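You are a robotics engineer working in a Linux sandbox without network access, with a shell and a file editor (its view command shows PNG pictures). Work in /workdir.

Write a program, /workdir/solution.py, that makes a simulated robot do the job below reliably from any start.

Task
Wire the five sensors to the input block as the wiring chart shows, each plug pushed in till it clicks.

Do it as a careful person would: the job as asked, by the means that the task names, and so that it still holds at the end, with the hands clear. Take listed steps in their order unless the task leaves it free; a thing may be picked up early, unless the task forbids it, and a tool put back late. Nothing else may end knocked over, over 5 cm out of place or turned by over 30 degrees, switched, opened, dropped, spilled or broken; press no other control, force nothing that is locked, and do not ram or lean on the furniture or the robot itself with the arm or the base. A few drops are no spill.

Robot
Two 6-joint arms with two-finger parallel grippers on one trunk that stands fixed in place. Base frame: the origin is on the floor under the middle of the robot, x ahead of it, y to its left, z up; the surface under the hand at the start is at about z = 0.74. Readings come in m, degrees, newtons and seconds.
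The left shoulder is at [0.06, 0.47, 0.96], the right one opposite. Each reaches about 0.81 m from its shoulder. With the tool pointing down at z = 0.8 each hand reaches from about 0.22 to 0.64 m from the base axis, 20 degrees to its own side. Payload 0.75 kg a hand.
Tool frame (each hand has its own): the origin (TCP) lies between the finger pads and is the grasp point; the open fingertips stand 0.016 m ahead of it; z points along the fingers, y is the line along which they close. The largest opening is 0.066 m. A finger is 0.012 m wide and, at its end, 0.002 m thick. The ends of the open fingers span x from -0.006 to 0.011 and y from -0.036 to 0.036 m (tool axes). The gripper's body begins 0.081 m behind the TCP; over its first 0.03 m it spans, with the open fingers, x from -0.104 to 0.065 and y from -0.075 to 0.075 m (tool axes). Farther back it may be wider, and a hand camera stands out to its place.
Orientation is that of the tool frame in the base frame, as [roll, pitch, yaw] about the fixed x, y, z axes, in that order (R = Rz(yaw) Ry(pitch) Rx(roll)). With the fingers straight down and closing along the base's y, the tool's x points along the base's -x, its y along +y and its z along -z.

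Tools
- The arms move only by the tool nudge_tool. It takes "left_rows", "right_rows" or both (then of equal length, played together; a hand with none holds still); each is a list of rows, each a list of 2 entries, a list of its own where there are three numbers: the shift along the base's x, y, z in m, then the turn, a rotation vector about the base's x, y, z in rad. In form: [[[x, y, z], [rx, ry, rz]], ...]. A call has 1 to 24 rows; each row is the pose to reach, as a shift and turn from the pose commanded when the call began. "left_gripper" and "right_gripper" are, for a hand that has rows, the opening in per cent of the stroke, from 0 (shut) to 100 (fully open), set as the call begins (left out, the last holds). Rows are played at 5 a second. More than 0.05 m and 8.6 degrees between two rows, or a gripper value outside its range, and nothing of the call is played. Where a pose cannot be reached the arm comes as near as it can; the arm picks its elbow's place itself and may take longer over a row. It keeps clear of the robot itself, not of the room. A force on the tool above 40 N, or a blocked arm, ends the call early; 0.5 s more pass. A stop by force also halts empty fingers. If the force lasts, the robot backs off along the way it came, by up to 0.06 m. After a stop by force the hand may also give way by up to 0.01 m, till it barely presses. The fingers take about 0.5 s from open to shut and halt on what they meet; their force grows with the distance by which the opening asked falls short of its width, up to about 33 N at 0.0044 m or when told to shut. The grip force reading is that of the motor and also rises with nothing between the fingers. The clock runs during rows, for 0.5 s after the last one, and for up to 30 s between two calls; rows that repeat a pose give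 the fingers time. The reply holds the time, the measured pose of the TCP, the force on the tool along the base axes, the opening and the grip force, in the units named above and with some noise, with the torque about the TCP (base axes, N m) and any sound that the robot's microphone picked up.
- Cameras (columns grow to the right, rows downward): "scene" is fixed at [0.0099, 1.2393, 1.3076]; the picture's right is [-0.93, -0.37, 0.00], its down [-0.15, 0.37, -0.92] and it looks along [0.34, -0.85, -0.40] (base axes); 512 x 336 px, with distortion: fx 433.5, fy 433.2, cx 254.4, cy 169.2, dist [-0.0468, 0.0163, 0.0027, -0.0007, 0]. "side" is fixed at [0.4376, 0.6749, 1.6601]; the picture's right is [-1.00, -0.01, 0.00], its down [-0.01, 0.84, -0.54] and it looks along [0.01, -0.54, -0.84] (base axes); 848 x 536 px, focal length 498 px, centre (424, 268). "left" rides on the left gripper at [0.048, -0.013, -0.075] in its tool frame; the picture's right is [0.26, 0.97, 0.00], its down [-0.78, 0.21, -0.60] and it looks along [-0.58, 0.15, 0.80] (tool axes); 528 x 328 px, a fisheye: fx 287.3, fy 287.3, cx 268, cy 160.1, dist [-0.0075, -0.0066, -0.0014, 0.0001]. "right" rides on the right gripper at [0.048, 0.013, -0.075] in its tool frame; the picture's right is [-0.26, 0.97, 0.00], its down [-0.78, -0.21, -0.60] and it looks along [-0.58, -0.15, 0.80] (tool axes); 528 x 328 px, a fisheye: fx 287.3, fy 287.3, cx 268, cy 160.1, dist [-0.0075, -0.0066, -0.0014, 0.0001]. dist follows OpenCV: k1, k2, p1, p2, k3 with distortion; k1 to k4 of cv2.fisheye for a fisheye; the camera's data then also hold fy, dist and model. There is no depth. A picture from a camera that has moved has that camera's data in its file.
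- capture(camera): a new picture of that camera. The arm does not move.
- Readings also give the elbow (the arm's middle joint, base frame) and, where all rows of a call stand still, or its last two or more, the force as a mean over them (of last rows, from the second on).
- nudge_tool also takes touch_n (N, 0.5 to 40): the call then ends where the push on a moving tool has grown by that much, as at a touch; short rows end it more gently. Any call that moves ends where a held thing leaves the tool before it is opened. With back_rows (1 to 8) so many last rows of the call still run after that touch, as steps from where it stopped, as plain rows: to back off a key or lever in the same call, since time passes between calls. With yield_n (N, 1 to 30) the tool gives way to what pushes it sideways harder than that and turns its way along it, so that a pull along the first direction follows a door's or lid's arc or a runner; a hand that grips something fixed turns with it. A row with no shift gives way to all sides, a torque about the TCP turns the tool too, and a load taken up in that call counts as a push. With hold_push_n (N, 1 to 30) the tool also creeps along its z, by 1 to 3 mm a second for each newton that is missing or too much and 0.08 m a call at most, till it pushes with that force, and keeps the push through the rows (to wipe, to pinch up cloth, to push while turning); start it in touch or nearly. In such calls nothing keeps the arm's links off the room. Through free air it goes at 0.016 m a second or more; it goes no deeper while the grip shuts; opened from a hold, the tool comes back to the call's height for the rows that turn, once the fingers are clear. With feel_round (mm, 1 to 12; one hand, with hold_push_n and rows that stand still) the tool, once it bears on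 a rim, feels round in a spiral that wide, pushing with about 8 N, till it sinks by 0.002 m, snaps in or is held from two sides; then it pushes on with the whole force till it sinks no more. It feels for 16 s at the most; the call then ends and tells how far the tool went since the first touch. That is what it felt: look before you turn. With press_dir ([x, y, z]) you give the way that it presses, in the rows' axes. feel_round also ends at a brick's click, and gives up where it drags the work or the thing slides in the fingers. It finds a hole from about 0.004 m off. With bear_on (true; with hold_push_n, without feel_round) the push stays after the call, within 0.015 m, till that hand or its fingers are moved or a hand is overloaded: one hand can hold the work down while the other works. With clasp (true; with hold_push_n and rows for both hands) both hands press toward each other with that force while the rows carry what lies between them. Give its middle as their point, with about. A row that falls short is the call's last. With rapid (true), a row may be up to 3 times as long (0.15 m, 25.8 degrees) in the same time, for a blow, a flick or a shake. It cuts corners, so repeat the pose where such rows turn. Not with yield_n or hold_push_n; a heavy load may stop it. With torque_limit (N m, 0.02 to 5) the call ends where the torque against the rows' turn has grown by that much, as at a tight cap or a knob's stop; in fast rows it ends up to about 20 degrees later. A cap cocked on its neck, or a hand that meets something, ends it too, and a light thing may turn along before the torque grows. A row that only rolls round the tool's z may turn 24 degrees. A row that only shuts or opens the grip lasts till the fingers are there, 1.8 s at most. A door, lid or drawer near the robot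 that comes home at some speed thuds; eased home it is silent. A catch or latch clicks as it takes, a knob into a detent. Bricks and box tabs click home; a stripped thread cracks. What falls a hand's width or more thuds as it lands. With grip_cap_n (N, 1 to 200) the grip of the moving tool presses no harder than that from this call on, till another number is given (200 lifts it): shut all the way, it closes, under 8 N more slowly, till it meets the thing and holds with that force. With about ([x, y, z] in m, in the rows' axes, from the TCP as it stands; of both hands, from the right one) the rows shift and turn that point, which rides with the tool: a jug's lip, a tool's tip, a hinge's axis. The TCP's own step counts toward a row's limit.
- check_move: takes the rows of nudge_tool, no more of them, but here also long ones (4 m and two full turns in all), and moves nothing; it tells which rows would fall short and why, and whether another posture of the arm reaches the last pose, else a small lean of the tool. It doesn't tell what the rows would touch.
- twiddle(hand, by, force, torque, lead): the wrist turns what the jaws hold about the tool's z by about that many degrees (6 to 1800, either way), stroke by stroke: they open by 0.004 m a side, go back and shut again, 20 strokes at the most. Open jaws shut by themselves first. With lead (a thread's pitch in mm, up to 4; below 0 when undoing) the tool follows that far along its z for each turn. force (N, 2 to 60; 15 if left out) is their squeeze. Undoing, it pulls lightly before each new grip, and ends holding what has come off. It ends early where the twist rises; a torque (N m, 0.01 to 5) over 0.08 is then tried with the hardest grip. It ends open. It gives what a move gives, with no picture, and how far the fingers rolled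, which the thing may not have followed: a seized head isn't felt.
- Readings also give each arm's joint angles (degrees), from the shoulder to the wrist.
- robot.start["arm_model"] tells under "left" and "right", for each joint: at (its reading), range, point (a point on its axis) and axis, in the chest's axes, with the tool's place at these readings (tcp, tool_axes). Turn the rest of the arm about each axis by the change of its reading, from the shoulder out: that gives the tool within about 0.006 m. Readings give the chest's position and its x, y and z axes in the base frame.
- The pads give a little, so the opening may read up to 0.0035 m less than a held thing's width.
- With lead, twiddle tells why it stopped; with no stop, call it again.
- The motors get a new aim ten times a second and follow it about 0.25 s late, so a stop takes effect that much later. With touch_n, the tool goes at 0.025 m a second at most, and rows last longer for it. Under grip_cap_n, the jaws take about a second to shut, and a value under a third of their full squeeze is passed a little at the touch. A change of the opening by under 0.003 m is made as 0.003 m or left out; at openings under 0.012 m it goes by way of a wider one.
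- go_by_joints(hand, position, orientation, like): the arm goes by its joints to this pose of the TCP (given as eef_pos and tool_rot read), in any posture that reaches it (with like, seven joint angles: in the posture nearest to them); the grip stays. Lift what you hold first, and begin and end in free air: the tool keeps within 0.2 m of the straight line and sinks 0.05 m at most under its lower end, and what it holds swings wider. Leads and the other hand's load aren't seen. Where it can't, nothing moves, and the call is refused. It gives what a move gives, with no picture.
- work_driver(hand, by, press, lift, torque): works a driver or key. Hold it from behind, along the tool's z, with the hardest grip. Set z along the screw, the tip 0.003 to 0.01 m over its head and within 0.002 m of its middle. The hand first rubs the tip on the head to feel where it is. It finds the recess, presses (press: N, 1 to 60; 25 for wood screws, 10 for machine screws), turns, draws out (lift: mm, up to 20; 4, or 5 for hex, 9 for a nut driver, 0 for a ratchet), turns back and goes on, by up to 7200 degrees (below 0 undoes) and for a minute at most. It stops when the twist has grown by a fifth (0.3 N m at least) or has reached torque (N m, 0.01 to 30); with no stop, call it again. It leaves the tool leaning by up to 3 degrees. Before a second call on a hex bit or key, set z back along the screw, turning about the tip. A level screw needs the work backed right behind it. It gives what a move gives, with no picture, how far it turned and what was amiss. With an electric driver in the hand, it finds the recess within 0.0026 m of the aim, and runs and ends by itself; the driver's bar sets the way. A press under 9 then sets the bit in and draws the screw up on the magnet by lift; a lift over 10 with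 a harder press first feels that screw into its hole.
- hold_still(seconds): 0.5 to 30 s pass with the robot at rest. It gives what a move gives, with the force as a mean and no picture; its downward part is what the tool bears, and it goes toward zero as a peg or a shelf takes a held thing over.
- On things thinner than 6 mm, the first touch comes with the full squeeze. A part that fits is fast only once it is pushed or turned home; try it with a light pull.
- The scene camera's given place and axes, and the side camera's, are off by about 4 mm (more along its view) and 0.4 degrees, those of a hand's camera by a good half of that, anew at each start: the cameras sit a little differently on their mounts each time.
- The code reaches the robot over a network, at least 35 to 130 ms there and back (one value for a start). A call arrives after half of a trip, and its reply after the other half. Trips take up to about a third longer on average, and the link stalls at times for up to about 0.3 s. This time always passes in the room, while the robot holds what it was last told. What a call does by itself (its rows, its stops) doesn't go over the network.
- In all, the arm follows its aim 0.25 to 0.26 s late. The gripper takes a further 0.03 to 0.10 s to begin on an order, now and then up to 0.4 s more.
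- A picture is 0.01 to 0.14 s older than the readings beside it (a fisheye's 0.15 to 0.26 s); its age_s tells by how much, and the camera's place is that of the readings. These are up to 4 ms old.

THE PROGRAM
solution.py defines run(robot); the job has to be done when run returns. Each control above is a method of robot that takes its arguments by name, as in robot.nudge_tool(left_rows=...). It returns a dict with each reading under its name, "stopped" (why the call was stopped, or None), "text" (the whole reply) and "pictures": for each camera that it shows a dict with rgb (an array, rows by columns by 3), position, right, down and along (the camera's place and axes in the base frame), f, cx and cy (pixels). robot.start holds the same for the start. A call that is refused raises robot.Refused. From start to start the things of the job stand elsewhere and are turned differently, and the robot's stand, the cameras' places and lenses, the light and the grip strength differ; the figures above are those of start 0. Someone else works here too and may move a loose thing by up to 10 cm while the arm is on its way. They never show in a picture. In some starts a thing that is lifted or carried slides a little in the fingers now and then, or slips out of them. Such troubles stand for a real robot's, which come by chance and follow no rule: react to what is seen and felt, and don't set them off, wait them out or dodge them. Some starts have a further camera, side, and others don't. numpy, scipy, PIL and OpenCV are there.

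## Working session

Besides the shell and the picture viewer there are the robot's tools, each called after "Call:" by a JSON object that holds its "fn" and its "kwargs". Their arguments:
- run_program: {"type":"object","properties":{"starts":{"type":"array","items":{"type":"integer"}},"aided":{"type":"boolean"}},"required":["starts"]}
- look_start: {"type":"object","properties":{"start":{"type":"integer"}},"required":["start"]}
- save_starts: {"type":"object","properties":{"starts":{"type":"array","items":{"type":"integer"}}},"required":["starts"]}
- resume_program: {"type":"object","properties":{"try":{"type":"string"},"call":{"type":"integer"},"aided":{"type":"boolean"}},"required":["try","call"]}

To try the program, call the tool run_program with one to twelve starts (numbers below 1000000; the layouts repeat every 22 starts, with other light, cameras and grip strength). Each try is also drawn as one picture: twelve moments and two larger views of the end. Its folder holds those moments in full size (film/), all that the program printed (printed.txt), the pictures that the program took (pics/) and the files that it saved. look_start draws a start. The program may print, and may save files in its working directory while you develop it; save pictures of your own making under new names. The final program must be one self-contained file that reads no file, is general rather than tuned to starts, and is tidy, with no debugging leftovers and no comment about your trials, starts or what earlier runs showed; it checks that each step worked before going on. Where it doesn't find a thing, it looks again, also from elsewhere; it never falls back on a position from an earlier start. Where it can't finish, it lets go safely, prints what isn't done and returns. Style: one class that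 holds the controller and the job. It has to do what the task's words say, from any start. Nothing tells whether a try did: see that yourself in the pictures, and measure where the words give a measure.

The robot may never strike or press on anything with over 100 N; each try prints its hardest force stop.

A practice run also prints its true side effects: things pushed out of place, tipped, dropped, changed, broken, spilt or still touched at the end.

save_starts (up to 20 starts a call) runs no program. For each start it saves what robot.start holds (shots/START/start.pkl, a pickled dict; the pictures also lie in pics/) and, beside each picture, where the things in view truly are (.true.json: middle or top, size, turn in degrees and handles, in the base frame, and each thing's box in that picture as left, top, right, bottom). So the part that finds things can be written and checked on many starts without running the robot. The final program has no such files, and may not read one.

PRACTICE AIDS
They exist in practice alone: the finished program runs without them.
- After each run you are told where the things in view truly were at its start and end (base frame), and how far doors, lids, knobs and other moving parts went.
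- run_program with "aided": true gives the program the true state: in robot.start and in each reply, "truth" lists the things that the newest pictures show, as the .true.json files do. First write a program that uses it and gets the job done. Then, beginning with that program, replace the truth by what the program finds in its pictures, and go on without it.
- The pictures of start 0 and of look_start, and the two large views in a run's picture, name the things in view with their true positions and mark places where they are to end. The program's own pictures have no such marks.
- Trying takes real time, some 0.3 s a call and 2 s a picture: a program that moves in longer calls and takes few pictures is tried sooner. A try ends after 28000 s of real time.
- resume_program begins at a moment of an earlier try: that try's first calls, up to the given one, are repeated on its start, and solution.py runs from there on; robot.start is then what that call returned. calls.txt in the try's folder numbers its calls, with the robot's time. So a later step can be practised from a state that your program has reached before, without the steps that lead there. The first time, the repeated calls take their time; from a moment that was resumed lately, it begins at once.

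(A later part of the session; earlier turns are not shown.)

View /workdir/v/a.png

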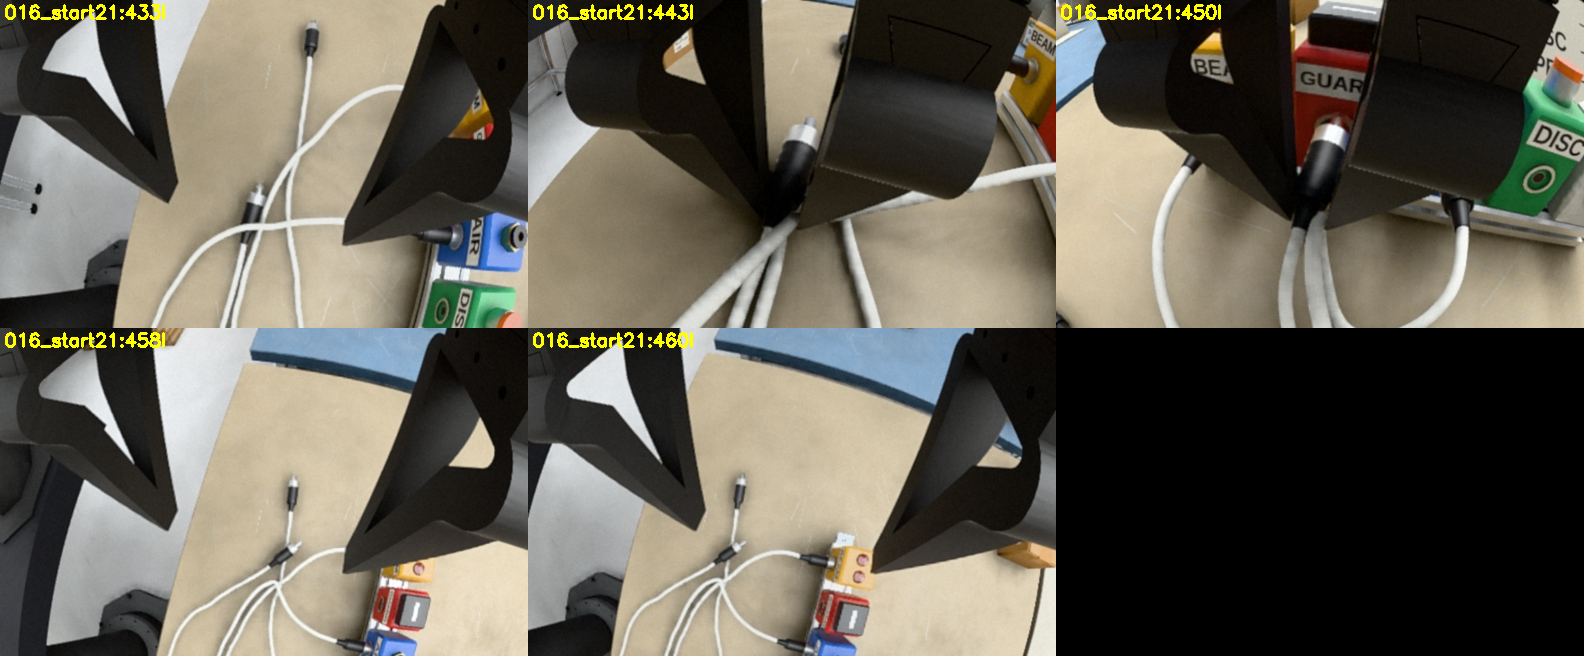

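```bash
cd /workdir && wc -l dev/main.py && sed -n 1,420p dev/main.py
```

```text
1254 dev/main.py
"""Wire five sensors to an input block as the wiring chart shows."""
from contextlib import suppress
from itertools import product
from types import SimpleNamespace as Record

import cv2
import numpy as np
from scipy.ndimage import binary_fill_holes, distance_transform_edt, map_coordinates
from scipy.optimize import least_squares, linear_sum_assignment, minimize
from scipy.spatial.transform import Rotation

# Lengths are in m, angles in rad.
DEG = np.pi / 180
TABLE = 0.74
SOCKET_Z = TABLE + 0.0485
PLUG_Z = TABLE + 0.007
SENSORS = {'BEAM': (190, 145, 30), 'GUARD': (165, 35, 25), 'AIR': (25, 80, 170),
           'DISC': (25, 130, 60), 'SPEED': (185, 180, 165)}
BEIGE = np.array([185., 160., 120.])
SLOTS = {'rail': (np.arange(5) - 2) * 0.052, 'block': (np.arange(6) - 2.5) * 0.042}
LABEL_V, RING_W = 0.0226, 0.0014
# Half width, front, back and top of the boxes that a device fills.
BOXES = {'rail': [(0.125, 0, 0.04, 0.085), (0.12, 0.005, 0.035, 0.105), (0.145, -0.002, 0.042, 0.02)],
         'block': [(0.127, 0, 0.038, 0.085)]}
PLUG_BOX = (0.008, -0.045, 0, 0.057)
CHART_LEAN, CHART_SWATCH, CHART_NUMBER = 30 * DEG, -0.166, 0.128
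CHART_ROWS = 0.2215 - 0.0408 * np.arange(5)
DIGIT_RATIO = 0.44
# Rear, front, radius and lightness of a plug's cable, boot, body, collar and pin.
PLUG_PARTS = [(-0.05, -0.025, 0.0025, 1.1), (-0.025, -0.015, 0.0037, 0.35), (-0.015, 0.0075, 0.0068, 0.3),
              (0.0075, 0.016, 0.0062, 1), (0.016, 0.0245, 0.0025, 0.9)]
LEAD_SPAN = 0.667
CELL = 0.001

DOWN = np.diag([-1., 1., -1.])
JOINTS = [0, 1, 3, 4, 5, 6]
DEAD_BAND = np.array([0.1, 0.62, 0.38, 0.1, 0.2, 0.08]) * DEG
STIFFNESS = np.array([75., 200., 260., 50., 113., 12.])
TIP = np.array([0.0036, 0, 0.016])
STROKE = 0.066
STAND_FRONT, STAND_TOP = 0.188, 0.848
GRIP_GAPS = (0.0105, 0.0145)
SEATED, RIM = 0.017, 0.024
CARRY_Z = TABLE + 0.075
TUG = 0.03
# Points to look down on for plugs: how far before the devices, and how far out from the middle.
SURVEY = [(0.16, 0.30), (0.06, 0.33), (0.10, 0.16), (0.14, 0.44), (0.24, 0.22), (0.17, 0.06)]
TILTS = np.array([10, 17, 24, 30, 36, 0, -10, -28]) * DEG


# ---------------------------------------------------------------- geometry

def spin(vector):
    return cv2.Rodrigues(np.asarray(vector, float))[0]


def turn_between(start, end):
    return Rotation.from_matrix(end @ start.T).as_rotvec()


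def wrap(angle):
    return (angle + np.pi) % (2 * np.pi) - np.pi


def heading(yaw):
    return np.array([np.cos(yaw), np.sin(yaw), 0.])


def attitude(yaw, tilt, roll):
    """Tool axes: the camera faces along yaw, tilt swings the fingers ahead, roll to the left."""
    return Rotation.from_euler('ZXY', [yaw, roll, -tilt]).as_matrix() @ DOWN


def angles_of(axes):
    yaw, roll, tilt = Rotation.from_matrix(axes @ DOWN).as_euler('ZXY')
    return np.array([yaw, -tilt, roll])


def square_up(matrix):
    u, _, vt = np.linalg.svd(np.asarray(matrix, float))
    return u @ vt


def forward(model, q):
    """TCP, tool axes and Jacobian at the joint angles q."""
    axes, shift, lines, points = np.eye(3), np.zeros(3), [], []
    for line, point, angle in zip(model.lines, model.points, q - model.q):
        lines.append(axes @ line)
        points.append(axes @ point + shift)
        step = spin(line * angle)
        shift = shift + axes @ (point - step @ point)
        axes = axes @ step
    tcp, lines = axes @ model.tcp + shift, np.array(lines)
    return tcp, axes @ model.axes, np.vstack([np.cross(lines, tcp - points).T, lines.T])


def inverse(model, tcp, axes, q):
    """Joint angles near q for a pose, or None if it is out of reach."""
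    for _ in range(25):
        at, has, jacobian = forward(model, q)
        error = np.r_[tcp - at, turn_between(has, axes)]
        if np.abs(error).max() < 2e-5:
            return q if np.all((q > model.low) & (q < model.high)) else None
        step = np.linalg.solve(jacobian.T @ jacobian + 1e-6 * np.eye(6), jacobian.T @ error)
        q = q + step * min(1, 0.3 / np.abs(step).max())
    return None


def on_face(face, u, v, w=0.):
    """Points of a device's face (x, y, yaw): u to the right, v above the sockets, w inward."""
    x, y, yaw = face
    u, v, w = np.broadcast_arrays(u, v, w)
    return np.stack([x + u * np.sin(yaw) + w * np.cos(yaw),
                     y - u * np.cos(yaw) + w * np.sin(yaw), SOCKET_Z + v], -1)


def on_chart(foot, u, v):
    """Points of the chart, which leans back from its foot (x, y, yaw): u to the right, v up the sheet."""
    return on_face(foot, u, TABLE - SOCKET_Z + v * np.cos(CHART_LEAN), v * np.sin(CHART_LEAN))


# ---------------------------------------------------------------- pictures

def project(view, points):
    """Pixels of points in a hand camera's fisheye picture."""
    local = (np.asarray(points, float) - view.place) @ view.axes
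    radius = np.hypot(local[..., 0], local[..., 1]) + 1e-12
    angle = np.arctan2(radius, local[..., 2])
    scale = view.f * angle * np.polyval(view.lens, np.minimum(angle, 1.3) ** 2) / radius
    return view.centre + local[..., :2] * scale[..., None]


def sample(view, image, points):
    """The image's values at a grid of points, and where the camera has a free sight of them."""
    pixels = project(view, points).astype(np.float32)
    return (cv2.remap(image, pixels, None, cv2.INTER_CUBIC),
            cv2.remap(view.free, pixels, None, cv2.INTER_NEAREST) > 0)


def grey(rgb):
    return rgb.mean(-1)


def vividness(rgb):
    return rgb.max(-1) - rgb.min(-1)


def hue(rgb, reference):
    ratio = np.log((np.maximum(rgb, 0) + 12) / (reference + 12)).astype(np.float32)
    return ratio[..., ::2] - ratio[..., 1:2]


def mosaic(views, images, points):
    """The mean of several pictures at a grid of points, and where any of them has a free sight."""
    samples = [sample(view, image, points) for view, image in zip(views, images)]
    count = np.sum([seen for _, seen in samples], 0, dtype=np.float32)
    total = np.sum([np.atleast_3d(patch) * seen[..., None] for patch, seen in samples], 0)
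    return total / np.maximum(count, 1)[..., None], count > 0


def best_match(image, seen, pattern):
    """Correlation, column and row (to a fraction of a pixel) of the pattern's best place in what is seen."""
    image, pattern, seen = np.atleast_3d(image), np.atleast_3d(pattern), seen.astype(np.float32)
    slide = lambda a, b: cv2.matchTemplate(np.ascontiguousarray(a), np.ascontiguousarray(b), cv2.TM_CCORR)
    box = np.ones(pattern.shape[:2], np.float32)
    count = np.maximum(slide(seen, box), 1)
    both = spread = own = 0
    for a, b in zip(np.moveaxis(image, -1, 0), np.moveaxis(pattern, -1, 0)):
        a, b = (a - a.mean()) * seen, b - b.mean()
        sum_a, sum_b = slide(a, box), slide(seen, b)
        both = both + slide(a, b) - sum_a * sum_b / count
        spread = spread + slide(a * a, box) - sum_a ** 2 / count
        own = own + slide(seen, b * b) - sum_b ** 2 / count
    scores = both / np.sqrt(np.maximum(spread * own, 1e-6)) * np.clip(2 * count / box.size - 0.6, 0, 1)
    _, score, _, (j, i) = cv2.minMaxLoc(scores)
    if not (0 < i < scores.shape[0] - 1 and 0 < j < scores.shape[1] - 1):
        return -1, j, i
    top = lambda a, b, c: 0.5 * (a - c) / min(a - 2 * b + c, -1e-9)
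    return score, j + top(*scores[i, j - 1:j + 2]), i + top(*scores[i - 1:i + 2, j])


def grid(half_width, half_height, step):
    """Coordinates, to the right and upward, of the pixels of a patch about its middle."""
    n, m = round(half_width / step), round(half_height / step)
    return np.meshgrid(np.arange(-n, n + 1) * step, np.arange(m, -m - 1, -1) * step)


def render(painter, u, v, step):
    """A painter's picture on a grid, with smooth edges."""
    thirds = (-step / 3, 0, step / 3)
    return np.mean([painter(u + a, v + b) for a in thirds for b in thirds], 0).astype(np.float32)


def paint_face(kind, u, v):
    image = np.empty(u.shape + (3,))
    image[:] = BEIGE
    if kind == 'block':
        image[(abs(u) < 0.127) & (v > -0.048)] = 35
    for index, slot in enumerate(SLOTS[kind]):
        across, radius = abs(u - slot), np.hypot(u - slot, v)
        if kind == 'block':
            image[(across < 0.01025) & (abs(v - LABEL_V) < 0.00825)] = 150
        else:
            image[(across < 0.020) & (v > -0.027)] = list(SENSORS.values())[index]
            image[(across < 0.0177) & (abs(v - LABEL_V) < 0.0065)] = 150
            image[radius < 0.0033] = 40
        image[(radius > 0.0075) & (radius < 0.0097)] = 170
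    return image


def find_face(view, kind, y):
    """Search a picture for a device near y. Gives the score and the face (x, y, yaw)."""
    step, drop = 0.003, -0.009
    u, v = grid(0.141, 0.045, step)
    pattern = cv2.GaussianBlur(render(lambda a, b: paint_face(kind, a, b), u, v + drop, step), (0, 0), 0.6)
    table = np.median(view.rgb[view.free > 0], 0)
    if kind == 'rail':
        image, pattern = hue(view.rgb, table), hue(pattern, BEIGE)
    else:
        image, pattern = grey(view.rgb), grey(pattern)
    wide, high = grid(0.42, 0.069, step)
    best = (-1, None)
    for x in np.arange(0.40, 0.72, 0.025):
        for yaw in np.arange(-16, 17, 4) * DEG:
            score, j, i = best_match(*sample(view, image, on_face((x, y, yaw), wide, high + drop)), pattern)
            if score > best[0]:
                middle = on_face((x, y, yaw), wide[0, 0] + j * step - u[0, 0], high[0, 0] - i * step - v[0, 0])
                ray = middle - view.place
                middle = view.place + ray * (SOCKET_Z - view.place[2]) / ray[2]
                best = (score, np.array([middle[0], middle[1], yaw]))
    return best


def face_marks(view, kind, face, reach):
    """Socket rings and labels seen within reach of their expected places, as (u, v, w, column, row)."""
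    step, marks = 0.0005, []
    for index, slot in enumerate(SLOTS[kind]):
        white = kind == 'rail' and index == 4
        channel = grey if kind == 'block' or white else vividness
        label = (LABEL_V, 0, 0.0145 if kind == 'block' else 0.0195, 0.010)
        for v0, w0, width, height in [(0, 0, 0.007, 0.007)] if white else [(0, -RING_W, 0.013, 0.013), label]:
            corner = project(view, on_face(face, slot + np.array([0, step, 0]), v0 + np.array([0, 0, step]), w0))
            across, down = np.linalg.norm(corner[1:] - corner[0], axis=1)
            wide, high = grid(width + reach, height + reach, step)
            patch, seen = sample(view, view.rgb, on_face(face, slot + wide, v0 + high, w0))
            if min(across, down) < 0.2 or seen.mean() < 0.3:
                continue
            u, v = grid(width, height, step)
            pattern = channel(render(lambda a, b: paint_face(kind, a, b), slot + u, v0 + v, step))
            pattern = cv2.GaussianBlur(pattern, (0, 0), 0.7 / across, sigmaY=0.7 / down)
            score, j, i = best_match(channel(patch), seen, pattern)
            if score > 0.55 and seen[int(i):int(i) + u.shape[0], int(j):int(j) + u.shape[1]].mean() > 0.95:
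                found = on_face(face, slot + wide[0, 0] + j * step - u[0, 0], v0 + high[0, 0] - i * step - v[0, 0], w0)
                marks.append([slot, v0, w0, *project(view, found)])
    return np.array(marks).reshape(-1, 5)


def paint_chart(u, v):
    image = np.full(u.shape + (3,), 200.)
    for row, colour in zip(CHART_ROWS, SENSORS.values()):
        image[(abs(v - row) < 0.0165) & (abs(u - CHART_SWATCH) < 0.0165)] = 110
        image[(abs(v - row) < 0.011) & (abs(u + 0.098) < 0.042)] = 130
        image[(abs(v - row) < 0.0165) & (abs(u - CHART_NUMBER) < 0.0235)] = 30
        image[(abs(v - row) < 0.012) & (abs(u - CHART_NUMBER) < 0.007)] = 120
    return image


def find_chart(views):
    """Search pictures for the chart. Gives the score and the middle of its foot as (x, y, yaw)."""
    step, rise = 0.005, CHART_ROWS.mean()
    u, v = grid(0.19, 0.11, step)
    pattern = cv2.GaussianBlur(grey(render(paint_chart, u, v + rise, step)), (0, 0), 0.6)
    images = [cv2.GaussianBlur(view.rgb.min(-1), (0, 0), 1) for view in views]
    wide, high = grid(0.52, 0.125, step)
    best = (-1, None)
    for x in np.arange(0.48, 0.88, 0.016):
        for yaw in np.arange(-36, 37, 6) * DEG:
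            foot = (x, views[0].place[1], yaw)
            score, j, i = best_match(*mosaic(views, images, on_chart(foot, wide, high + rise)), pattern)
            if score > best[0]:
                best = (score, np.r_[on_chart(foot, wide[0, 0] + j * step - u[0, 0], 0)[:2], yaw])

    def misfit(foot):
        patch, seen = mosaic(views, images, on_chart(foot, u, v + rise))
        return -np.corrcoef(patch[seen, 0], pattern[seen])[0, 1]

    if best[1] is None:
        return best
    fit = minimize(misfit, best[1], method='Nelder-Mead', options=dict(
        initial_simplex=best[1] + np.diag([0.01, 0.005, 0.05, 0])[:, :3], xatol=3e-4, fatol=1e-3))
    return -fit.fun, fit.x


def read_chart(views, foot, digits):
    """The input's index for each sensor's index, or None where a row is not legible."""
    step, hues, scores = 0.001, [], []
    for row in CHART_ROWS:
        u, v = grid(0.008, 0.008, step)
        colours = [mosaic(views, [view.rgb for view in views], on_chart(foot, u + shift, v + row + 0.004))
                   for shift in (CHART_SWATCH, 0.03)]
        if not all(seen.any() for _, seen in colours):
            return None
        hues.append(hue(*[np.median(patch[seen], 0) for patch, seen in colours]))
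        u, v = grid(0.02, 0.022, step)
        patches = [sample(view, grey(view.rgb), on_chart(foot, u + CHART_NUMBER, v + row)) for view in views]
        scores.append([max(best_match(*patch, -digit)[0] for patch in patches) for digit in digits])
    known = hue(np.array(list(SENSORS.values())), np.full(3, 180))
    _, rows = linear_sum_assignment(np.linalg.norm(known[:, None] - hues, axis=-1))
    scores = np.array(scores)[rows]
    second, first = np.sort(scores)[:, -2:].T
    inputs = scores.argmax(1)
    print(first.round(2), (first - second).round(2), rows)  # dev
    return inputs if len(set(inputs)) == 5 and first.min() > 0.6 and (first - second).min() > 0.03 else None


def block_digits(views, face):
    """The numbers over the block's inputs, at the size of those on the chart."""
    u, v = grid(0.011, 0.015, 0.001)
    digits = []
    for slot in SLOTS['block']:
        points = on_face(face, slot + u * DIGIT_RATIO, LABEL_V + v * DIGIT_RATIO)
        sights = [(*sample(view, grey(view.rgb), points), np.linalg.norm(view.place - points[0, 0])) for view in views]
        patch = min(sights, key=lambda sight: sight[2] - 10 * sight[1].mean())[0]
        digits.append(cv2.GaussianBlur(patch, (0, 0), 0.7))
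    return digits


def solid(face, box, spacing=0.02):
    """Points all over a box (half width, front, back, top above the table) that stands at a face."""
    half, front, back, top = box
    u = np.linspace(-half, half, int(2 * half / spacing) + 2)
    return on_face(face, *np.meshgrid(u, TABLE - SOCKET_Z + np.array([0, top]), [front, back])).reshape(-1, 3)


def top_view(view, faces, centre, reach):
    """The table within reach (along x and y) of centre as a map with 1 mm cells.

    Its tones are lightness and warmth, both 1 on the bare top, also in shade; table marks the top's extent.
    """
    free = view.free.copy()
    for kind, face in faces.items():
        for box in BOXES[kind]:
            cv2.fillConvexPoly(free, cv2.convexHull(project(view, solid(face, box)).round().astype(np.int32)), 0)
    u, v = grid(*reach, CELL)
    points = np.dstack([centre[0] + u, centre[1] - v, 0 * u + PLUG_Z])
    rgb, seen = sample(Record(**{**vars(view), 'free': free}), view.rgb, points)
    colours = rgb[seen] if seen.any() else rgb.reshape(-1, 3)
    warm = colours[:, 0] - colours[:, 2]
    rgb = rgb / (np.median(colours[warm >= np.percentile(warm, 45)], 0) + 1)
    pale = np.clip((rgb[..., 2] - rgb[..., 0]) / (0.27 * np.maximum(grey(rgb), 0.3)), 0, 1)
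    wood = cv2.erode((seen & (cv2.blur(pale, (3, 3)) < 0.3) & (grey(rgb) > 0.3)).astype(np.float32), np.ones((3, 3)))
    blur = lambda image: cv2.GaussianBlur(image, (0, 0), 7) + 0.02
    light = np.minimum(grey(rgb) * blur(wood) / blur(grey(rgb) * wood), 1.15)
    matt = cv2.morphologyEx(light, cv2.MORPH_OPEN, np.ones((5, 5), np.uint8))
    bare = (1 - pale) * np.clip((light - 0.3) / 0.25, 0, 1)
    table, patches = np.zeros(seen.shape, np.uint8), cv2.morphologyEx(wood, cv2.MORPH_OPEN, np.ones((5, 5)))
    if patches.any():
        cv2.fillConvexPoly(table, cv2.convexHull(cv2.findNonZero(patches)), 1)
    return Record(tones=np.dstack([matt, bare]).astype(np.float32), seen=seen, table=seen & (table > 0),
                  origin=points[0, 0, :2], camera=view.place)


def read_map(top, image, poses, u, v):
    """A top view's values at u ahead and v to the left of each pose (x, y, yaw)."""
    x, y, yaw = np.reshape(poses, (-1, 3)).T[..., None]
    u, v = u.ravel(), v.ravel()
    cells = (np.dstack([x + u * np.cos(yaw) - v * np.sin(yaw), y + u * np.sin(yaw) + v * np.cos(yaw)])
             - top.origin) / CELL
    return cv2.remap(image.astype(np.float32), cells.astype(np.float32), None, cv2.INTER_LINEAR)


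def paint_plug(u, v):
    """Tones of a plug that points along u."""
    tones = np.ones(u.shape + (2,))
    for rear, front, radius, light in PLUG_PARTS:
        tones[(u > rear) & (u <= front) & (abs(v) < radius)] = (light, 0)
    return tones


def plug_matcher(top, step):
    """A function that tells how well plugs lying at poses (x, y, yaw) fit a top view."""
    u, v = grid(0.033, 0.0105, step)
    u, share = u - 0.003, np.array([1, 0.5])
    pattern = render(paint_plug, u, v, max(step, 0.002)).reshape(1, -1, 2)
    image = np.dstack([top.tones, top.seen, top.table]).astype(np.float32)

    def match(poses):
        patch = read_map(top, image, poses, u, v)
        seen = np.where(pattern[..., 1:] < 0.2, patch[..., 2:3], patch[..., 3:]) > 0.99
        weight = seen / np.maximum(seen.sum(1, keepdims=True), 1)
        a, b = [c - (c * weight).sum(1, keepdims=True) for c in (patch[..., :2], pattern)]
        total = lambda c: (c * weight * share).sum((1, 2))
        trust = np.clip(2.5 * seen.mean((1, 2)) - 1.1, 0, 1)
        return trust * total(a * b) / np.sqrt(total(a * a) * total(b * b) + 1e-6)

    return match


def find_plugs(top):
    """Plugs lying in a top view, best first."""
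    dark = (top.tones[..., 0] < 0.72) & top.seen
    spots = (cv2.blur(np.float32(dark), (5, 5)) > 0.8) & (cv2.blur(np.float32(top.table & ~dark), (35, 35)) > 0.15)
    spots = top.origin + np.argwhere(spots[::3, ::3])[:, ::-1] * 3 * CELL
    rough, fine, yaws = plug_matcher(top, 0.003), plug_matcher(top, 0.001), np.arange(0, 360, 10) * DEG
    guesses = []
    for spot in spots[:2000]:
        poses = np.c_[spot + 0.004 * np.c_[np.cos(yaws), np.sin(yaws)], yaws]
        scores = rough(poses)
        guesses.append((scores.max(), poses[scores.argmax()]))
    plugs, tried = [], []
    for score, pose in sorted(guesses, key=lambda guess: -guess[0]):
        if score < 0.45 or any(np.linalg.norm((pose - other)[:2]) < 0.008 and abs(wrap(pose - other)[2]) < 0.5
                               for other in tried):
            continue
        tried.append(pose)
        fit = minimize(lambda p: -fine(p)[0], pose, method='Nelder-Mead', options=dict(
            initial_simplex=pose + np.diag([0.002, 0.002, 0.1, 0])[:, :3], xatol=1e-4, fatol=1e-3))
        if -fit.fun > 0.65:
            plugs.append(Record(place=np.r_[fit.x[:2], PLUG_Z], yaw=wrap(fit.x[2]), score=-fit.fun, top=top))
    return distinct(plugs)
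```

```bash
cd /workdir && sed -n 420,840p dev/main.py
```

```text
    return distinct(plugs)


def distinct(plugs):
    """The best of each group of finds that claim the same plug body."""
    kept = []
    for plug in sorted(plugs, key=lambda plug: -plug.score):
        body = plug.place + np.outer([-0.012, -0.004, 0.004], heading(plug.yaw))
        if all(np.linalg.norm(body[:, None] - other, axis=-1).min() > 0.009 for _, other in kept):
            kept.append((plug, body))
    return [plug for plug, _ in kept]


def apart(plug, other):
    return np.linalg.norm(plug.place - other.place)


def displaced(plugs, others):
    """The plugs that lie where none of the others lay."""
    return [plug for plug in plugs if all(apart(plug, other) > 0.005 for other in others)]


def finger_room(plug):
    """The best place for the fingers beside a plug: cost, place along it, opening and sideways shift."""
    clutter, options = (1 - plug.top.tones[..., 1]) * plug.top.table, []
    for along in (-0.004, -0.007, -0.010, -0.001, 0.002):
        cost, inner = 40 * abs(along + 0.004), []
        for side in (1, -1):
            u, v = np.meshgrid(along + np.arange(-7, 8) * CELL, np.arange(0.0075, 0.0201, CELL / 2))
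            strip = read_map(plug.top, clutter, [*plug.place[:2], plug.yaw], u, side * v).reshape(u.shape)
            blocked = np.r_[np.sort(strip, axis=1)[:, -2] > 0.55, True]
            first = blocked[:5].argmin()
            room = (first + blocked[first:].argmax()) * CELL / 2 + 0.0005
            cost += 4 * max(0, 1 - room / 0.008) ** 2
            inner.append(np.clip(0.0055 + room / 2, 0.0085, 0.012))
        options.append((cost, along, inner[0] + inner[1], (inner[0] - inner[1]) / 2))
    return min(options)


def plug_ends(view, place, axis):
    """How far the two ends of a plug's dark part are seen ahead of where they would be at a place, and how sharply."""
    behind = (view.place - place) @ axis
    above = view.place - place - behind * axis
    height = np.linalg.norm(above)
    u, v = grid(0.045, 0.001, 0.00025)
    patch, _ = sample(view, view.rgb, place + u[..., None] * axis + v[..., None] * np.cross(axis, above / height))
    rise = np.gradient(cv2.GaussianBlur(np.log(np.abs(patch).max(-1).mean(0) + 12)[None], (0, 0), 2.5)[0])
    ends = []
    for along, radius, sign in ((-0.025, 0.0025, -1), (0.0075, 0.0068, 1)):
        shift = u[0] - along - (along - behind) * radius / (height - radius)
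        edge = sign * rise * (abs(shift) < 0.006)
        ends.append((shift[edge.argmax()], edge.max()))
    return np.transpose(ends)


def lead_contrast(view, face, slot):
    """How much a white lead stands out, from the table and from the dark boot, where a seated plug would end."""
    u, out = np.meshgrid(slot + np.arange(-9, 10) * CELL, [0.034, 0.036, 0.038, 0.0445, 0.0465, 0.0485])
    blue, seen = sample(view, view.rgb[..., 2] + 12, on_face(face, u, 0, -out))
    boot, lead = blue[:3].mean(0), blue[3:].min(0)
    return np.max(lead[6:13] / np.max([lead[:7], lead[12:], 1.5 * boot[6:13]], 0)) if seen.all() else 0


def hand_points(opening):
    """Points that outline the gripper, in the tool frame; the first twelve are on the fingertips."""
    points = [[x, y * side, TIP[2] - rise] for rise in (0, 0.012, 0.025, 0.04, 0.052, 0.065) for side in (1, -1)
              for x in (-0.0016 - max(0.2 * rise, 0.7 * rise - 0.02), TIP[0], 0.0088 + 0.33 * rise)
              for y in (opening / 2, opening / 2 + 0.002 + 0.3 * rise)]
    for z in (-0.081, -0.111):
        points += [[x, y, z] for x in (-0.025, 0.025) for y in np.linspace(-0.075, 0.075, 7)]
        points += [[x, y, z] for x in (-0.104, -0.078, -0.052, 0.065) for y in (-0.035, 0, 0.035)]
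    return np.array(points)


def finger_outline(side):
    """Points on the edges of the open fingers' inner faces, in the tool frame."""
    points = []
    for y, front, rear in ((-side, 0.085, 0.359), (side, 0.20, 0.308)):
        corners = np.array([[-0.0016 - 0.03 * front, -0.014], [-0.0016, 0.016],
                            [0.0088, 0.016], [0.0088 + 0.02 * rear, -0.004]])
        for a, b, count in zip(corners, corners[1:], (10, 6, 10)):
            points += [[x, 0.0333 * y, z] for x, z in a + np.linspace(0.15, 0.85, count)[:, None] * (b - a)]
    return np.array(points)


# ---------------------------------------------------------------- controller and job

class Wiring:
    def __init__(self, robot):
        self.robot = robot
        self.left, self.right = self.make_arm('left', 1, 'rail'), self.make_arm('right', -1, 'block')
        self.arms = (self.left, self.right)
        self.faces, self.chart, self.clicks, self.missed = {}, None, 0, []
        self.read(robot.start)

    # ------------------------------------------------------------ moving

    def make_arm(self, name, side, device):
        start = self.robot.start
        given, chest = start['arm_model'][name], np.array(start['chest position'])
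        low, high = np.radians(given['range'])[JOINTS].T
        lines = np.array(given['axis'])[JOINTS]
        model = Record(q=np.radians(given['at'])[JOINTS], low=low + 0.008, high=high - 0.008,
                       lines=lines / np.linalg.norm(lines, axis=1)[:, None],
                       points=np.array(given['point'])[JOINTS] + chest,
                       tcp=np.array(given['tcp']) + chest, axes=square_up(given['tool_axes']).T)
        return Record(name=name, side=side, device=device, model=model, offset=np.zeros(6), lag=np.zeros(6),
                      camera=None, mount=np.zeros(3), twist=np.zeros(3), free=None, studied=[],
                      table=None, plugs=[], others=[], slot=None, prices={}, tries=[], filled=[], held=None, stray=None)

    def other(self, arm):
        return self.right if arm is self.left else self.left

    def read(self, reply):
        """Take in the readings; arm.tcp and arm.axes are corrected by the calibration."""
        self.reply = reply
        for arm in self.arms:
            coarse = np.radians(reply[arm.name + '_joint angles'])[JOINTS]
            axes = Rotation.from_euler('xyz', reply[arm.name + '_tool_rot'], degrees=True).as_matrix()
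            fine = inverse(arm.model, np.array(reply[arm.name + '_eef_pos']), axes, coarse)
            arm.q = fine if fine is not None and np.abs(fine - coarse).max() < DEG else coarse
            arm.tcp, arm.axes, _ = forward(arm.model, arm.q + arm.offset)
            arm.gap = reply[arm.name + '_finger_gap']

    def angles(self, arm, tcp=None, angles=None):
        """Yaw, tilt and roll, with the yaw taken within the range of the last joint."""
        tcp, angles = (arm.tcp, angles_of(arm.axes)) if tcp is None else (tcp, np.array(angles, float))
        out = tcp - arm.model.points[0]
        neutral = np.arctan2(out[1], out[0])
        angles[0] = neutral + wrap(angles[0] - neutral)
        return angles

    def steps_to(self, arm, tcp, angles, pace):
        turn = self.angles(arm, tcp, angles) - self.angles(arm)
        return int(np.ceil(max(np.linalg.norm(tcp - arm.tcp) / 0.03, np.linalg.norm(turn) / (6 * DEG), 0.01) / pace))

    def path(self, arm, tcp, angles, count):
        """Joint readings along the straight way to a pose, or None if the arm cannot follow it."""
        start, end = self.angles(arm), self.angles(arm, tcp, angles)
        q, way = arm.q + arm.offset, []
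        for part in np.arange(1, count + 1) / count:
            q = inverse(arm.model, arm.tcp + part * (tcp - arm.tcp), attitude(*(start + part * (end - start))), q)
            if q is None:
                return None
            way.append(q - arm.offset)
        return way

    def play(self, aims, **options):
        """Play each arm's joint aims as rows; arm.lag is how far the aim then lies beyond the joints."""
        for arm, way in aims:
            origin, axes, _ = forward(arm.model, arm.q + arm.lag)
            options[arm.name + '_rows'] = [[(tcp - origin).tolist(), turn_between(axes, turned).tolist()]
                                           for tcp, turned, _ in (forward(arm.model, q) for q in way)]
        self.read(self.robot.nudge_tool(**options))
        self.clicks += 'snap' in str(self.reply.get('heard'))
        for arm, way in aims:
            arm.lag = np.zeros(6) if self.reply['stopped'] else way[-1] - arm.q
        for arm in self.arms:
            if arm.held and arm.gap < 0.003:
                arm.stray, arm.held = self.held_place(arm), None
                raise RuntimeError(f'a plug slipped out of the {arm.name} hand')
        return not self.reply['stopped']

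    def aim(self, arm, target, count):
        """Lead the joints' aim evenly to a target, however far the arm stays behind it."""
        return self.play([(arm, [*np.linspace(arm.q + arm.lag, target, count + 1)[1:], target, target])])

    def follow(self, ways, **options):
        """Follow joint paths, leading each joint by the slack that its friction takes up."""
        aims, before = [], []
        for arm, way in ways:
            band = np.maximum(DEAD_BAND, np.abs(arm.lag)) if len(way) < 4 else DEAD_BAND
            lags = [arm.lag]
            for step in np.diff([arm.q, *way], axis=0):
                lags.append(np.clip(lags[-1] + 10 * step, -band, band))
            aims.append((arm, np.add(way, lags[1:])))
            before.append((arm, arm.q, lags[-1], np.abs(way - arm.q).max(0)))
        if not self.play(aims, **options):
            return False
        for arm, was, lag, travel in before:
            moved = (np.abs(arm.q - was) > 0.12 * DEG) | (travel > 2 * DEG)
            arm.lag = np.where(moved, np.clip(lag, -DEAD_BAND, DEAD_BAND),
                               np.clip(arm.lag, -2 * DEAD_BAND, 2 * DEAD_BAND))
        return True

    def move(self, *goals, pace=1., **options):
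        """Take arms straight to their goals (arm, tcp, angles) together."""
        count = max(self.steps_to(*goal, pace) for goal in goals)
        ways = [(goal[0], self.path(*goal, count)) for goal in goals]
        if any(way is None for _, way in ways):
            return False
        if count > 22:
            return (self.follow([(arm, way[:20]) for arm, way in ways], **options)
                    and self.move(*goals, pace=pace, **options))
        return self.follow([(arm, way + way[-1:] * 2) for arm, way in ways], **options)

    # ------------------------------------------------------------ looking and calibrating

    def look(self, arm):
        """A picture of the hand's camera, placed by the calibration."""
        picture = self.robot.capture(camera=arm.name)['pictures'][arm.name]
        if arm.camera is None:
            tcp, axes, _ = forward(arm.model, arm.q)
            arm.camera = dict(f=picture['f'], centre=np.array([picture['cx'], picture['cy']]),
                              lens=np.r_[picture['dist'][::-1], 1], seat=axes.T @ (picture['position'] - tcp),
                              seat_axes=axes.T @ square_up([picture['right'], picture['down'], picture['along']]).T)
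        view = Record(rgb=picture['rgb'].astype(np.float32), free=arm.free, q=arm.q, **arm.camera)
        return self.place_view(arm, view, arm.offset, arm.twist)

    @staticmethod
    def place_view(arm, view, offset, twist):
        tcp, axes, _ = forward(arm.model, view.q + offset)
        view.place, view.axes = tcp + axes @ (view.seat + arm.mount), axes @ view.seat_axes @ spin(twist)
        return view

    def learn_fingers(self, arm, views):
        """Find what the open fingers hide, and from their outline how the camera sits on the hand."""
        light = cv2.GaussianBlur(np.max([view.rgb.max(-1) for view in views], 0), (0, 0), 0.7)
        dark = light < 0.42 * np.median(light[:70, 200:330])
        _, parts, stats, _ = cv2.connectedComponentsWithStats(cv2.erode((~dark).astype(np.uint8), np.ones((5, 5))))
        between = binary_fill_holes(parts == 1 + stats[1:, cv2.CC_STAT_AREA].argmax())
        arm.free = cv2.erode(between.astype(np.uint8), np.ones((3, 3)))
        edge = cv2.GaussianBlur(distance_transform_edt(~dark) - distance_transform_edt(dark), (0, 0), 1)
        camera = Record(**{**vars(views[0]), 'place': views[0].seat, 'axes': views[0].seat_axes})
        outline = finger_outline(arm.side)
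        misfit = lambda mount: np.r_[map_coordinates(edge, project(camera, outline - mount).T[::-1], order=1,
                                                     mode='nearest'), mount / 0.003]
        for loss in ('soft_l1', 'cauchy'):
            arm.mount = least_squares(misfit, arm.mount, loss=loss, x_scale=1e-3).x
        for view in views:
            view.free = arm.free
            self.place_view(arm, view, arm.offset, arm.twist)

    def adjust(self, arm):
        """Fit the joints' reading errors and the device's place to all marks seen. Gives the misfit in pixels."""
        spread = np.array([0.3, 0.6, 0.6, 2.5, 2.5, 2.5, 0.2, 0.2, 0.2]) * DEG

        def misfit(x):
            errors = [project(self.place_view(arm, view, x[:6], x[6:9]), on_face(x[9:], *view.marks.T[:3]))
                      - view.marks[:, 3:] for view in arm.studied]
            return np.r_[np.concatenate(errors).ravel() / 0.5, x[:9] / spread]

        x = least_squares(misfit, np.r_[arm.offset, arm.twist, self.face(arm)], loss='soft_l1', x_scale=0.01).x
        arm.offset, arm.twist, self.faces[arm.device] = x[:6], x[6:9], x[9:]
        self.read(self.reply)
        return 0.5 * np.median(np.abs(misfit(x)))

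    def study(self, arm, view):
        """Add a picture of the arm's device to its calibration, if it shows enough marks."""
        for reach in (0.014, 0.006):
            marks = face_marks(view, arm.device, self.face(arm), reach)
            if len(marks) < 3:
                break
            view.marks = marks
            arm.studied = [seen for seen in arm.studied if seen is not view] + [view]
            self.adjust(arm)
        print(arm.name, len(marks), self.face(arm).round(4), np.degrees(arm.offset).round(2))  # dev

    def calibrated(self, arm):
        """Whether many marks were seen, those at both ends of the device among them, and all agree."""
        slots = [mark[0] for view in arm.studied for mark in view.marks]
        ends = SLOTS[arm.device][[0, -1]]
        print('calibrated', arm.name, len(slots), [slots.count(end) for end in ends], slots and self.adjust(arm))  # dev
        return len(slots) >= 20 and all(end in slots for end in ends) and self.adjust(arm) < 0.8

    def face_goal(self, arm, u, distance, height, yaw):
        """A goal from which the camera faces the point u of the arm's device."""
        yaw = self.face(arm)[2] + yaw * DEG
        tcp = on_face(self.face(arm), u, height) - distance * heading(yaw)
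        return self.first_free((arm, tcp, (yaw, tilt * DEG, -arm.side * roll * DEG))
                               for tilt, roll in ((9, 0), (12, 12), (15, 24), (20, 36)))

    def overlook(self, arms, x, spread, tilt):
        """Pictures from high over the table, with the hands that far to either side."""
        self.move(*[(arm, np.array([x, 0.06 + arm.side * spread, 1.0]), (0, tilt * DEG, 0)) for arm in arms],
                  **{arm.name + '_gripper': 100 for arm in arms})
        return [self.look(arm) for arm in arms]

    def locate_device(self, arm, view):
        """Begin the arm's calibration afresh with a picture, if its device is found there."""
        arm.offset, arm.twist, arm.studied = np.zeros(6), np.zeros(3), []
        self.read(self.reply)
        score, face = find_face(self.place_view(arm, view, arm.offset, arm.twist), arm.device, view.place[1])
        print(arm.name, arm.mount.round(4), score, face)  # dev
        if score > 0.55:
            self.faces[arm.device] = face
            self.study(arm, view)
        return bool(arm.studied)

    def find_devices(self):
        """Find the sensor rail and the input block, and calibrate each arm on its device."""
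        pictures = [self.overlook(self.arms, *pose) for pose in ((0.38, 0.27, -25), (0.33, 0.27, 5), (0.31, 0.2, 28))]
        for arm, views in zip(self.arms, zip(*pictures)):
            self.learn_fingers(arm, views)
        arms, views = self.arms, pictures[-1]
        for spread, tilt in ((0.33, 25), (0.13, 25), (0.25, 38), (0.42, 15), (0.2, 20), (0.3, 10)):
            found = [arm for arm, view in zip(arms, views) if self.locate_device(arm, view)]
            for shot in ((0, 0.20, 0.13, 0), (0, 0.16, 0.10, 30), (0, 0.16, 0.10, -30), (0, 0.12, 0.07, 0),
                         (0.07, 0.08, 0.045, 0), (-0.07, 0.08, 0.045, 0)):
                goals = [goal for goal in (self.face_goal(arm, *shot) for arm in found) if goal]
                if goals and self.move(*goals):
                    for arm, _, _ in goals:
                        self.study(arm, self.look(arm))
            arms = [arm for arm in arms if not self.calibrated(arm)]
            if not arms:
                return
            views = self.overlook(arms, 0.3, spread, tilt)
        raise RuntimeError(f'the {arms[0].device} was not found')

    def study_chart(self):
        """Read from the chart which input each sensor goes to."""
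        arm, front = self.left, self.faces['rail'][0]
        digits = block_digits(self.right.studied, self.faces['block'])
        self.move(self.rest(self.left), self.rest(self.right))
        for back, aside, z, tilt in ((0.18, 0.03, 1.08, 18), (0.13, 0.08, 1.1, 12), (0.25, -0.03, 1.04, 26)):
            views = []
            for yaw in (10, -10, -30):
                if self.move((arm, np.array([front - back, self.middle() + aside, z]), (yaw * DEG, tilt * DEG, 0))):
                    views.append(self.look(arm))
            score, foot = find_chart(views) if views else (0, None)
            inputs = read_chart(views, foot, digits) if score > 0.5 else None
            if inputs is not None:
                self.chart = foot
                self.move(self.rest(arm))
                return inputs
        raise RuntimeError('the wiring chart could not be read')

    # ------------------------------------------------------------ places

    def face(self, arm):
        return self.faces[arm.device]

    def middle(self):
        return (self.faces['rail'][1] + self.faces['block'][1]) / 2

    def outward(self, arm, place):
        """How far a place is from the middle, on the arm's side."""
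        return arm.side * (place[1] - self.middle())

    def rest(self, arm):
        return arm, np.array([min(self.face(arm)[0] - 0.17, 0.38), self.middle() + arm.side * 0.3, 0.98]), (0, 0, 0)

    def mouth(self, arm, slot):
        return on_face(self.face(arm), SLOTS[arm.device][slot], 0)

    def clear(self, tcp, angles, opening, margin=0.004):
        """Whether the gripper keeps off the devices, their plugs, the chart and the robot's stand in this pose."""
        points = tcp + hand_points(opening) @ attitude(*angles).T
        margin = np.where(np.arange(len(points)) < 24, margin / 4, margin)
        height = points[:, 2] - TABLE

        def local(face, middle=0):
            out = points[:, :2] - face[:2]
            return np.abs(out @ heading(face[2] - np.pi / 2)[:2] - middle), out @ heading(face[2])[:2]

        hit = (points[:, 0] < STAND_FRONT) & (points[:, 2] < STAND_TOP)
        for arm in self.arms:
            plugs = [(SLOTS[arm.device][slot], PLUG_BOX) for slot in arm.filled]
            for middle, (half, front, back, top) in [(0, box) for box in BOXES[arm.device]] + plugs:
                u, w = local(self.face(arm), middle)
                hit |= (u < half + margin) & (w > front - margin) & (w < back + margin) & (height < top + margin)
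        if self.chart is not None:
            u, w = local(self.chart)
            hit |= (u < 0.23) & (height < 0.28) & (w > height * np.tan(CHART_LEAN) - 0.015)
        return not hit.any()

    def reachable(self, arm, tcp, angles):
        """Whether the arm has this pose with its elbow and wrist well bent."""
        model = arm.model
        wrist = tcp + attitude(*angles) @ model.axes.T @ (model.points[4] - model.tcp)
        span = np.linalg.norm(model.points[[1, 4]] - model.points[2], axis=1).sum()
        if not 0.2 < np.linalg.norm(wrist - model.points[1]) < span - 0.012:
            return False
        home = Record(model=model, q=model.q, offset=0, tcp=model.tcp, axes=model.axes)
        way = self.path(home, tcp, angles, 5)
        return way is not None and way[-1][4] > 11 * DEG

    def first_free(self, goals, opening=STROKE):
        """The first of these goals that is in reach and clear of everything."""
        return next((goal for goal in goals if self.clear(*goal[1:], opening) and self.reachable(*goal)), None)

    def travel(self, goal, opening=None):
        """Go to a goal high enough to pass over plugs, leads and devices."""
        arm, tcp, angles = goal
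        options = {} if opening is None else {arm.name + '_gripper': 100 * opening / STROKE}
        start, end = self.angles(arm), self.angles(*goal)
        for rise in (0, 0.04, 0.09):
            level = max(min(arm.tcp[2], tcp[2]), TABLE + 0.08) + rise
            corners = [np.r_[point[:2], max(point[2], level)] for point in (arm.tcp, tcp)]
            if all(self.clear(corners[0] + part * (corners[1] - corners[0]), start + part * (end - start),
                              max(arm.gap, opening or 0)) for part in np.linspace(0.05, 0.95, 12)):
                break
        if corners[0][2] > arm.tcp[2] + 0.004:
            self.move((arm, corners[0], start))
        if corners[1][2] > tcp[2] + 0.004:
            self.move((arm, corners[1], end), **options)
        if self.move(goal, **options):
            return True
        return not self.reply['stopped'] and self.move(self.rest(arm)) and self.move(goal, **options)

    # ------------------------------------------------------------ finding plugs

    def gaze(self, arm, target, yaw, distance):
        """A goal from which the camera looks down on a point of the table, with the camera's top towards yaw."""
        sight = np.array([-0.42, 0.14 * arm.side, 0.9]) * distance
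        seat = np.array([0.048, -0.013 * arm.side, -0.075])
        leans = sorted(product((-22, -35, -8, 8), (0, 12, -12, 24, -24)), key=lambda a: abs(a[0] + 22) + abs(a[1]))
        leans = [(yaw, tilt * DEG, roll * DEG) for tilt, roll in leans]
        return self.first_free((arm, target - attitude(*angles) @ (seat + sight), angles) for angles in leans)

    def plugs_in(self, top):
        """The loose plugs that a top view shows."""
        plugs = find_plugs(top)
        for arm in self.arms:
            taken = [on_face(self.face(arm), SLOTS[arm.device][slot], 0, -0.013) for slot in arm.filled]
            for place in taken + ([self.held_place(arm)] if arm.held else []):
                image = top.camera + (place - top.camera) * (PLUG_Z - top.camera[2]) / (place[2] - top.camera[2])
                plugs = [plug for plug in plugs if np.linalg.norm(plug.place - image) > 0.016]
        return plugs

    def survey(self, *arms):
```

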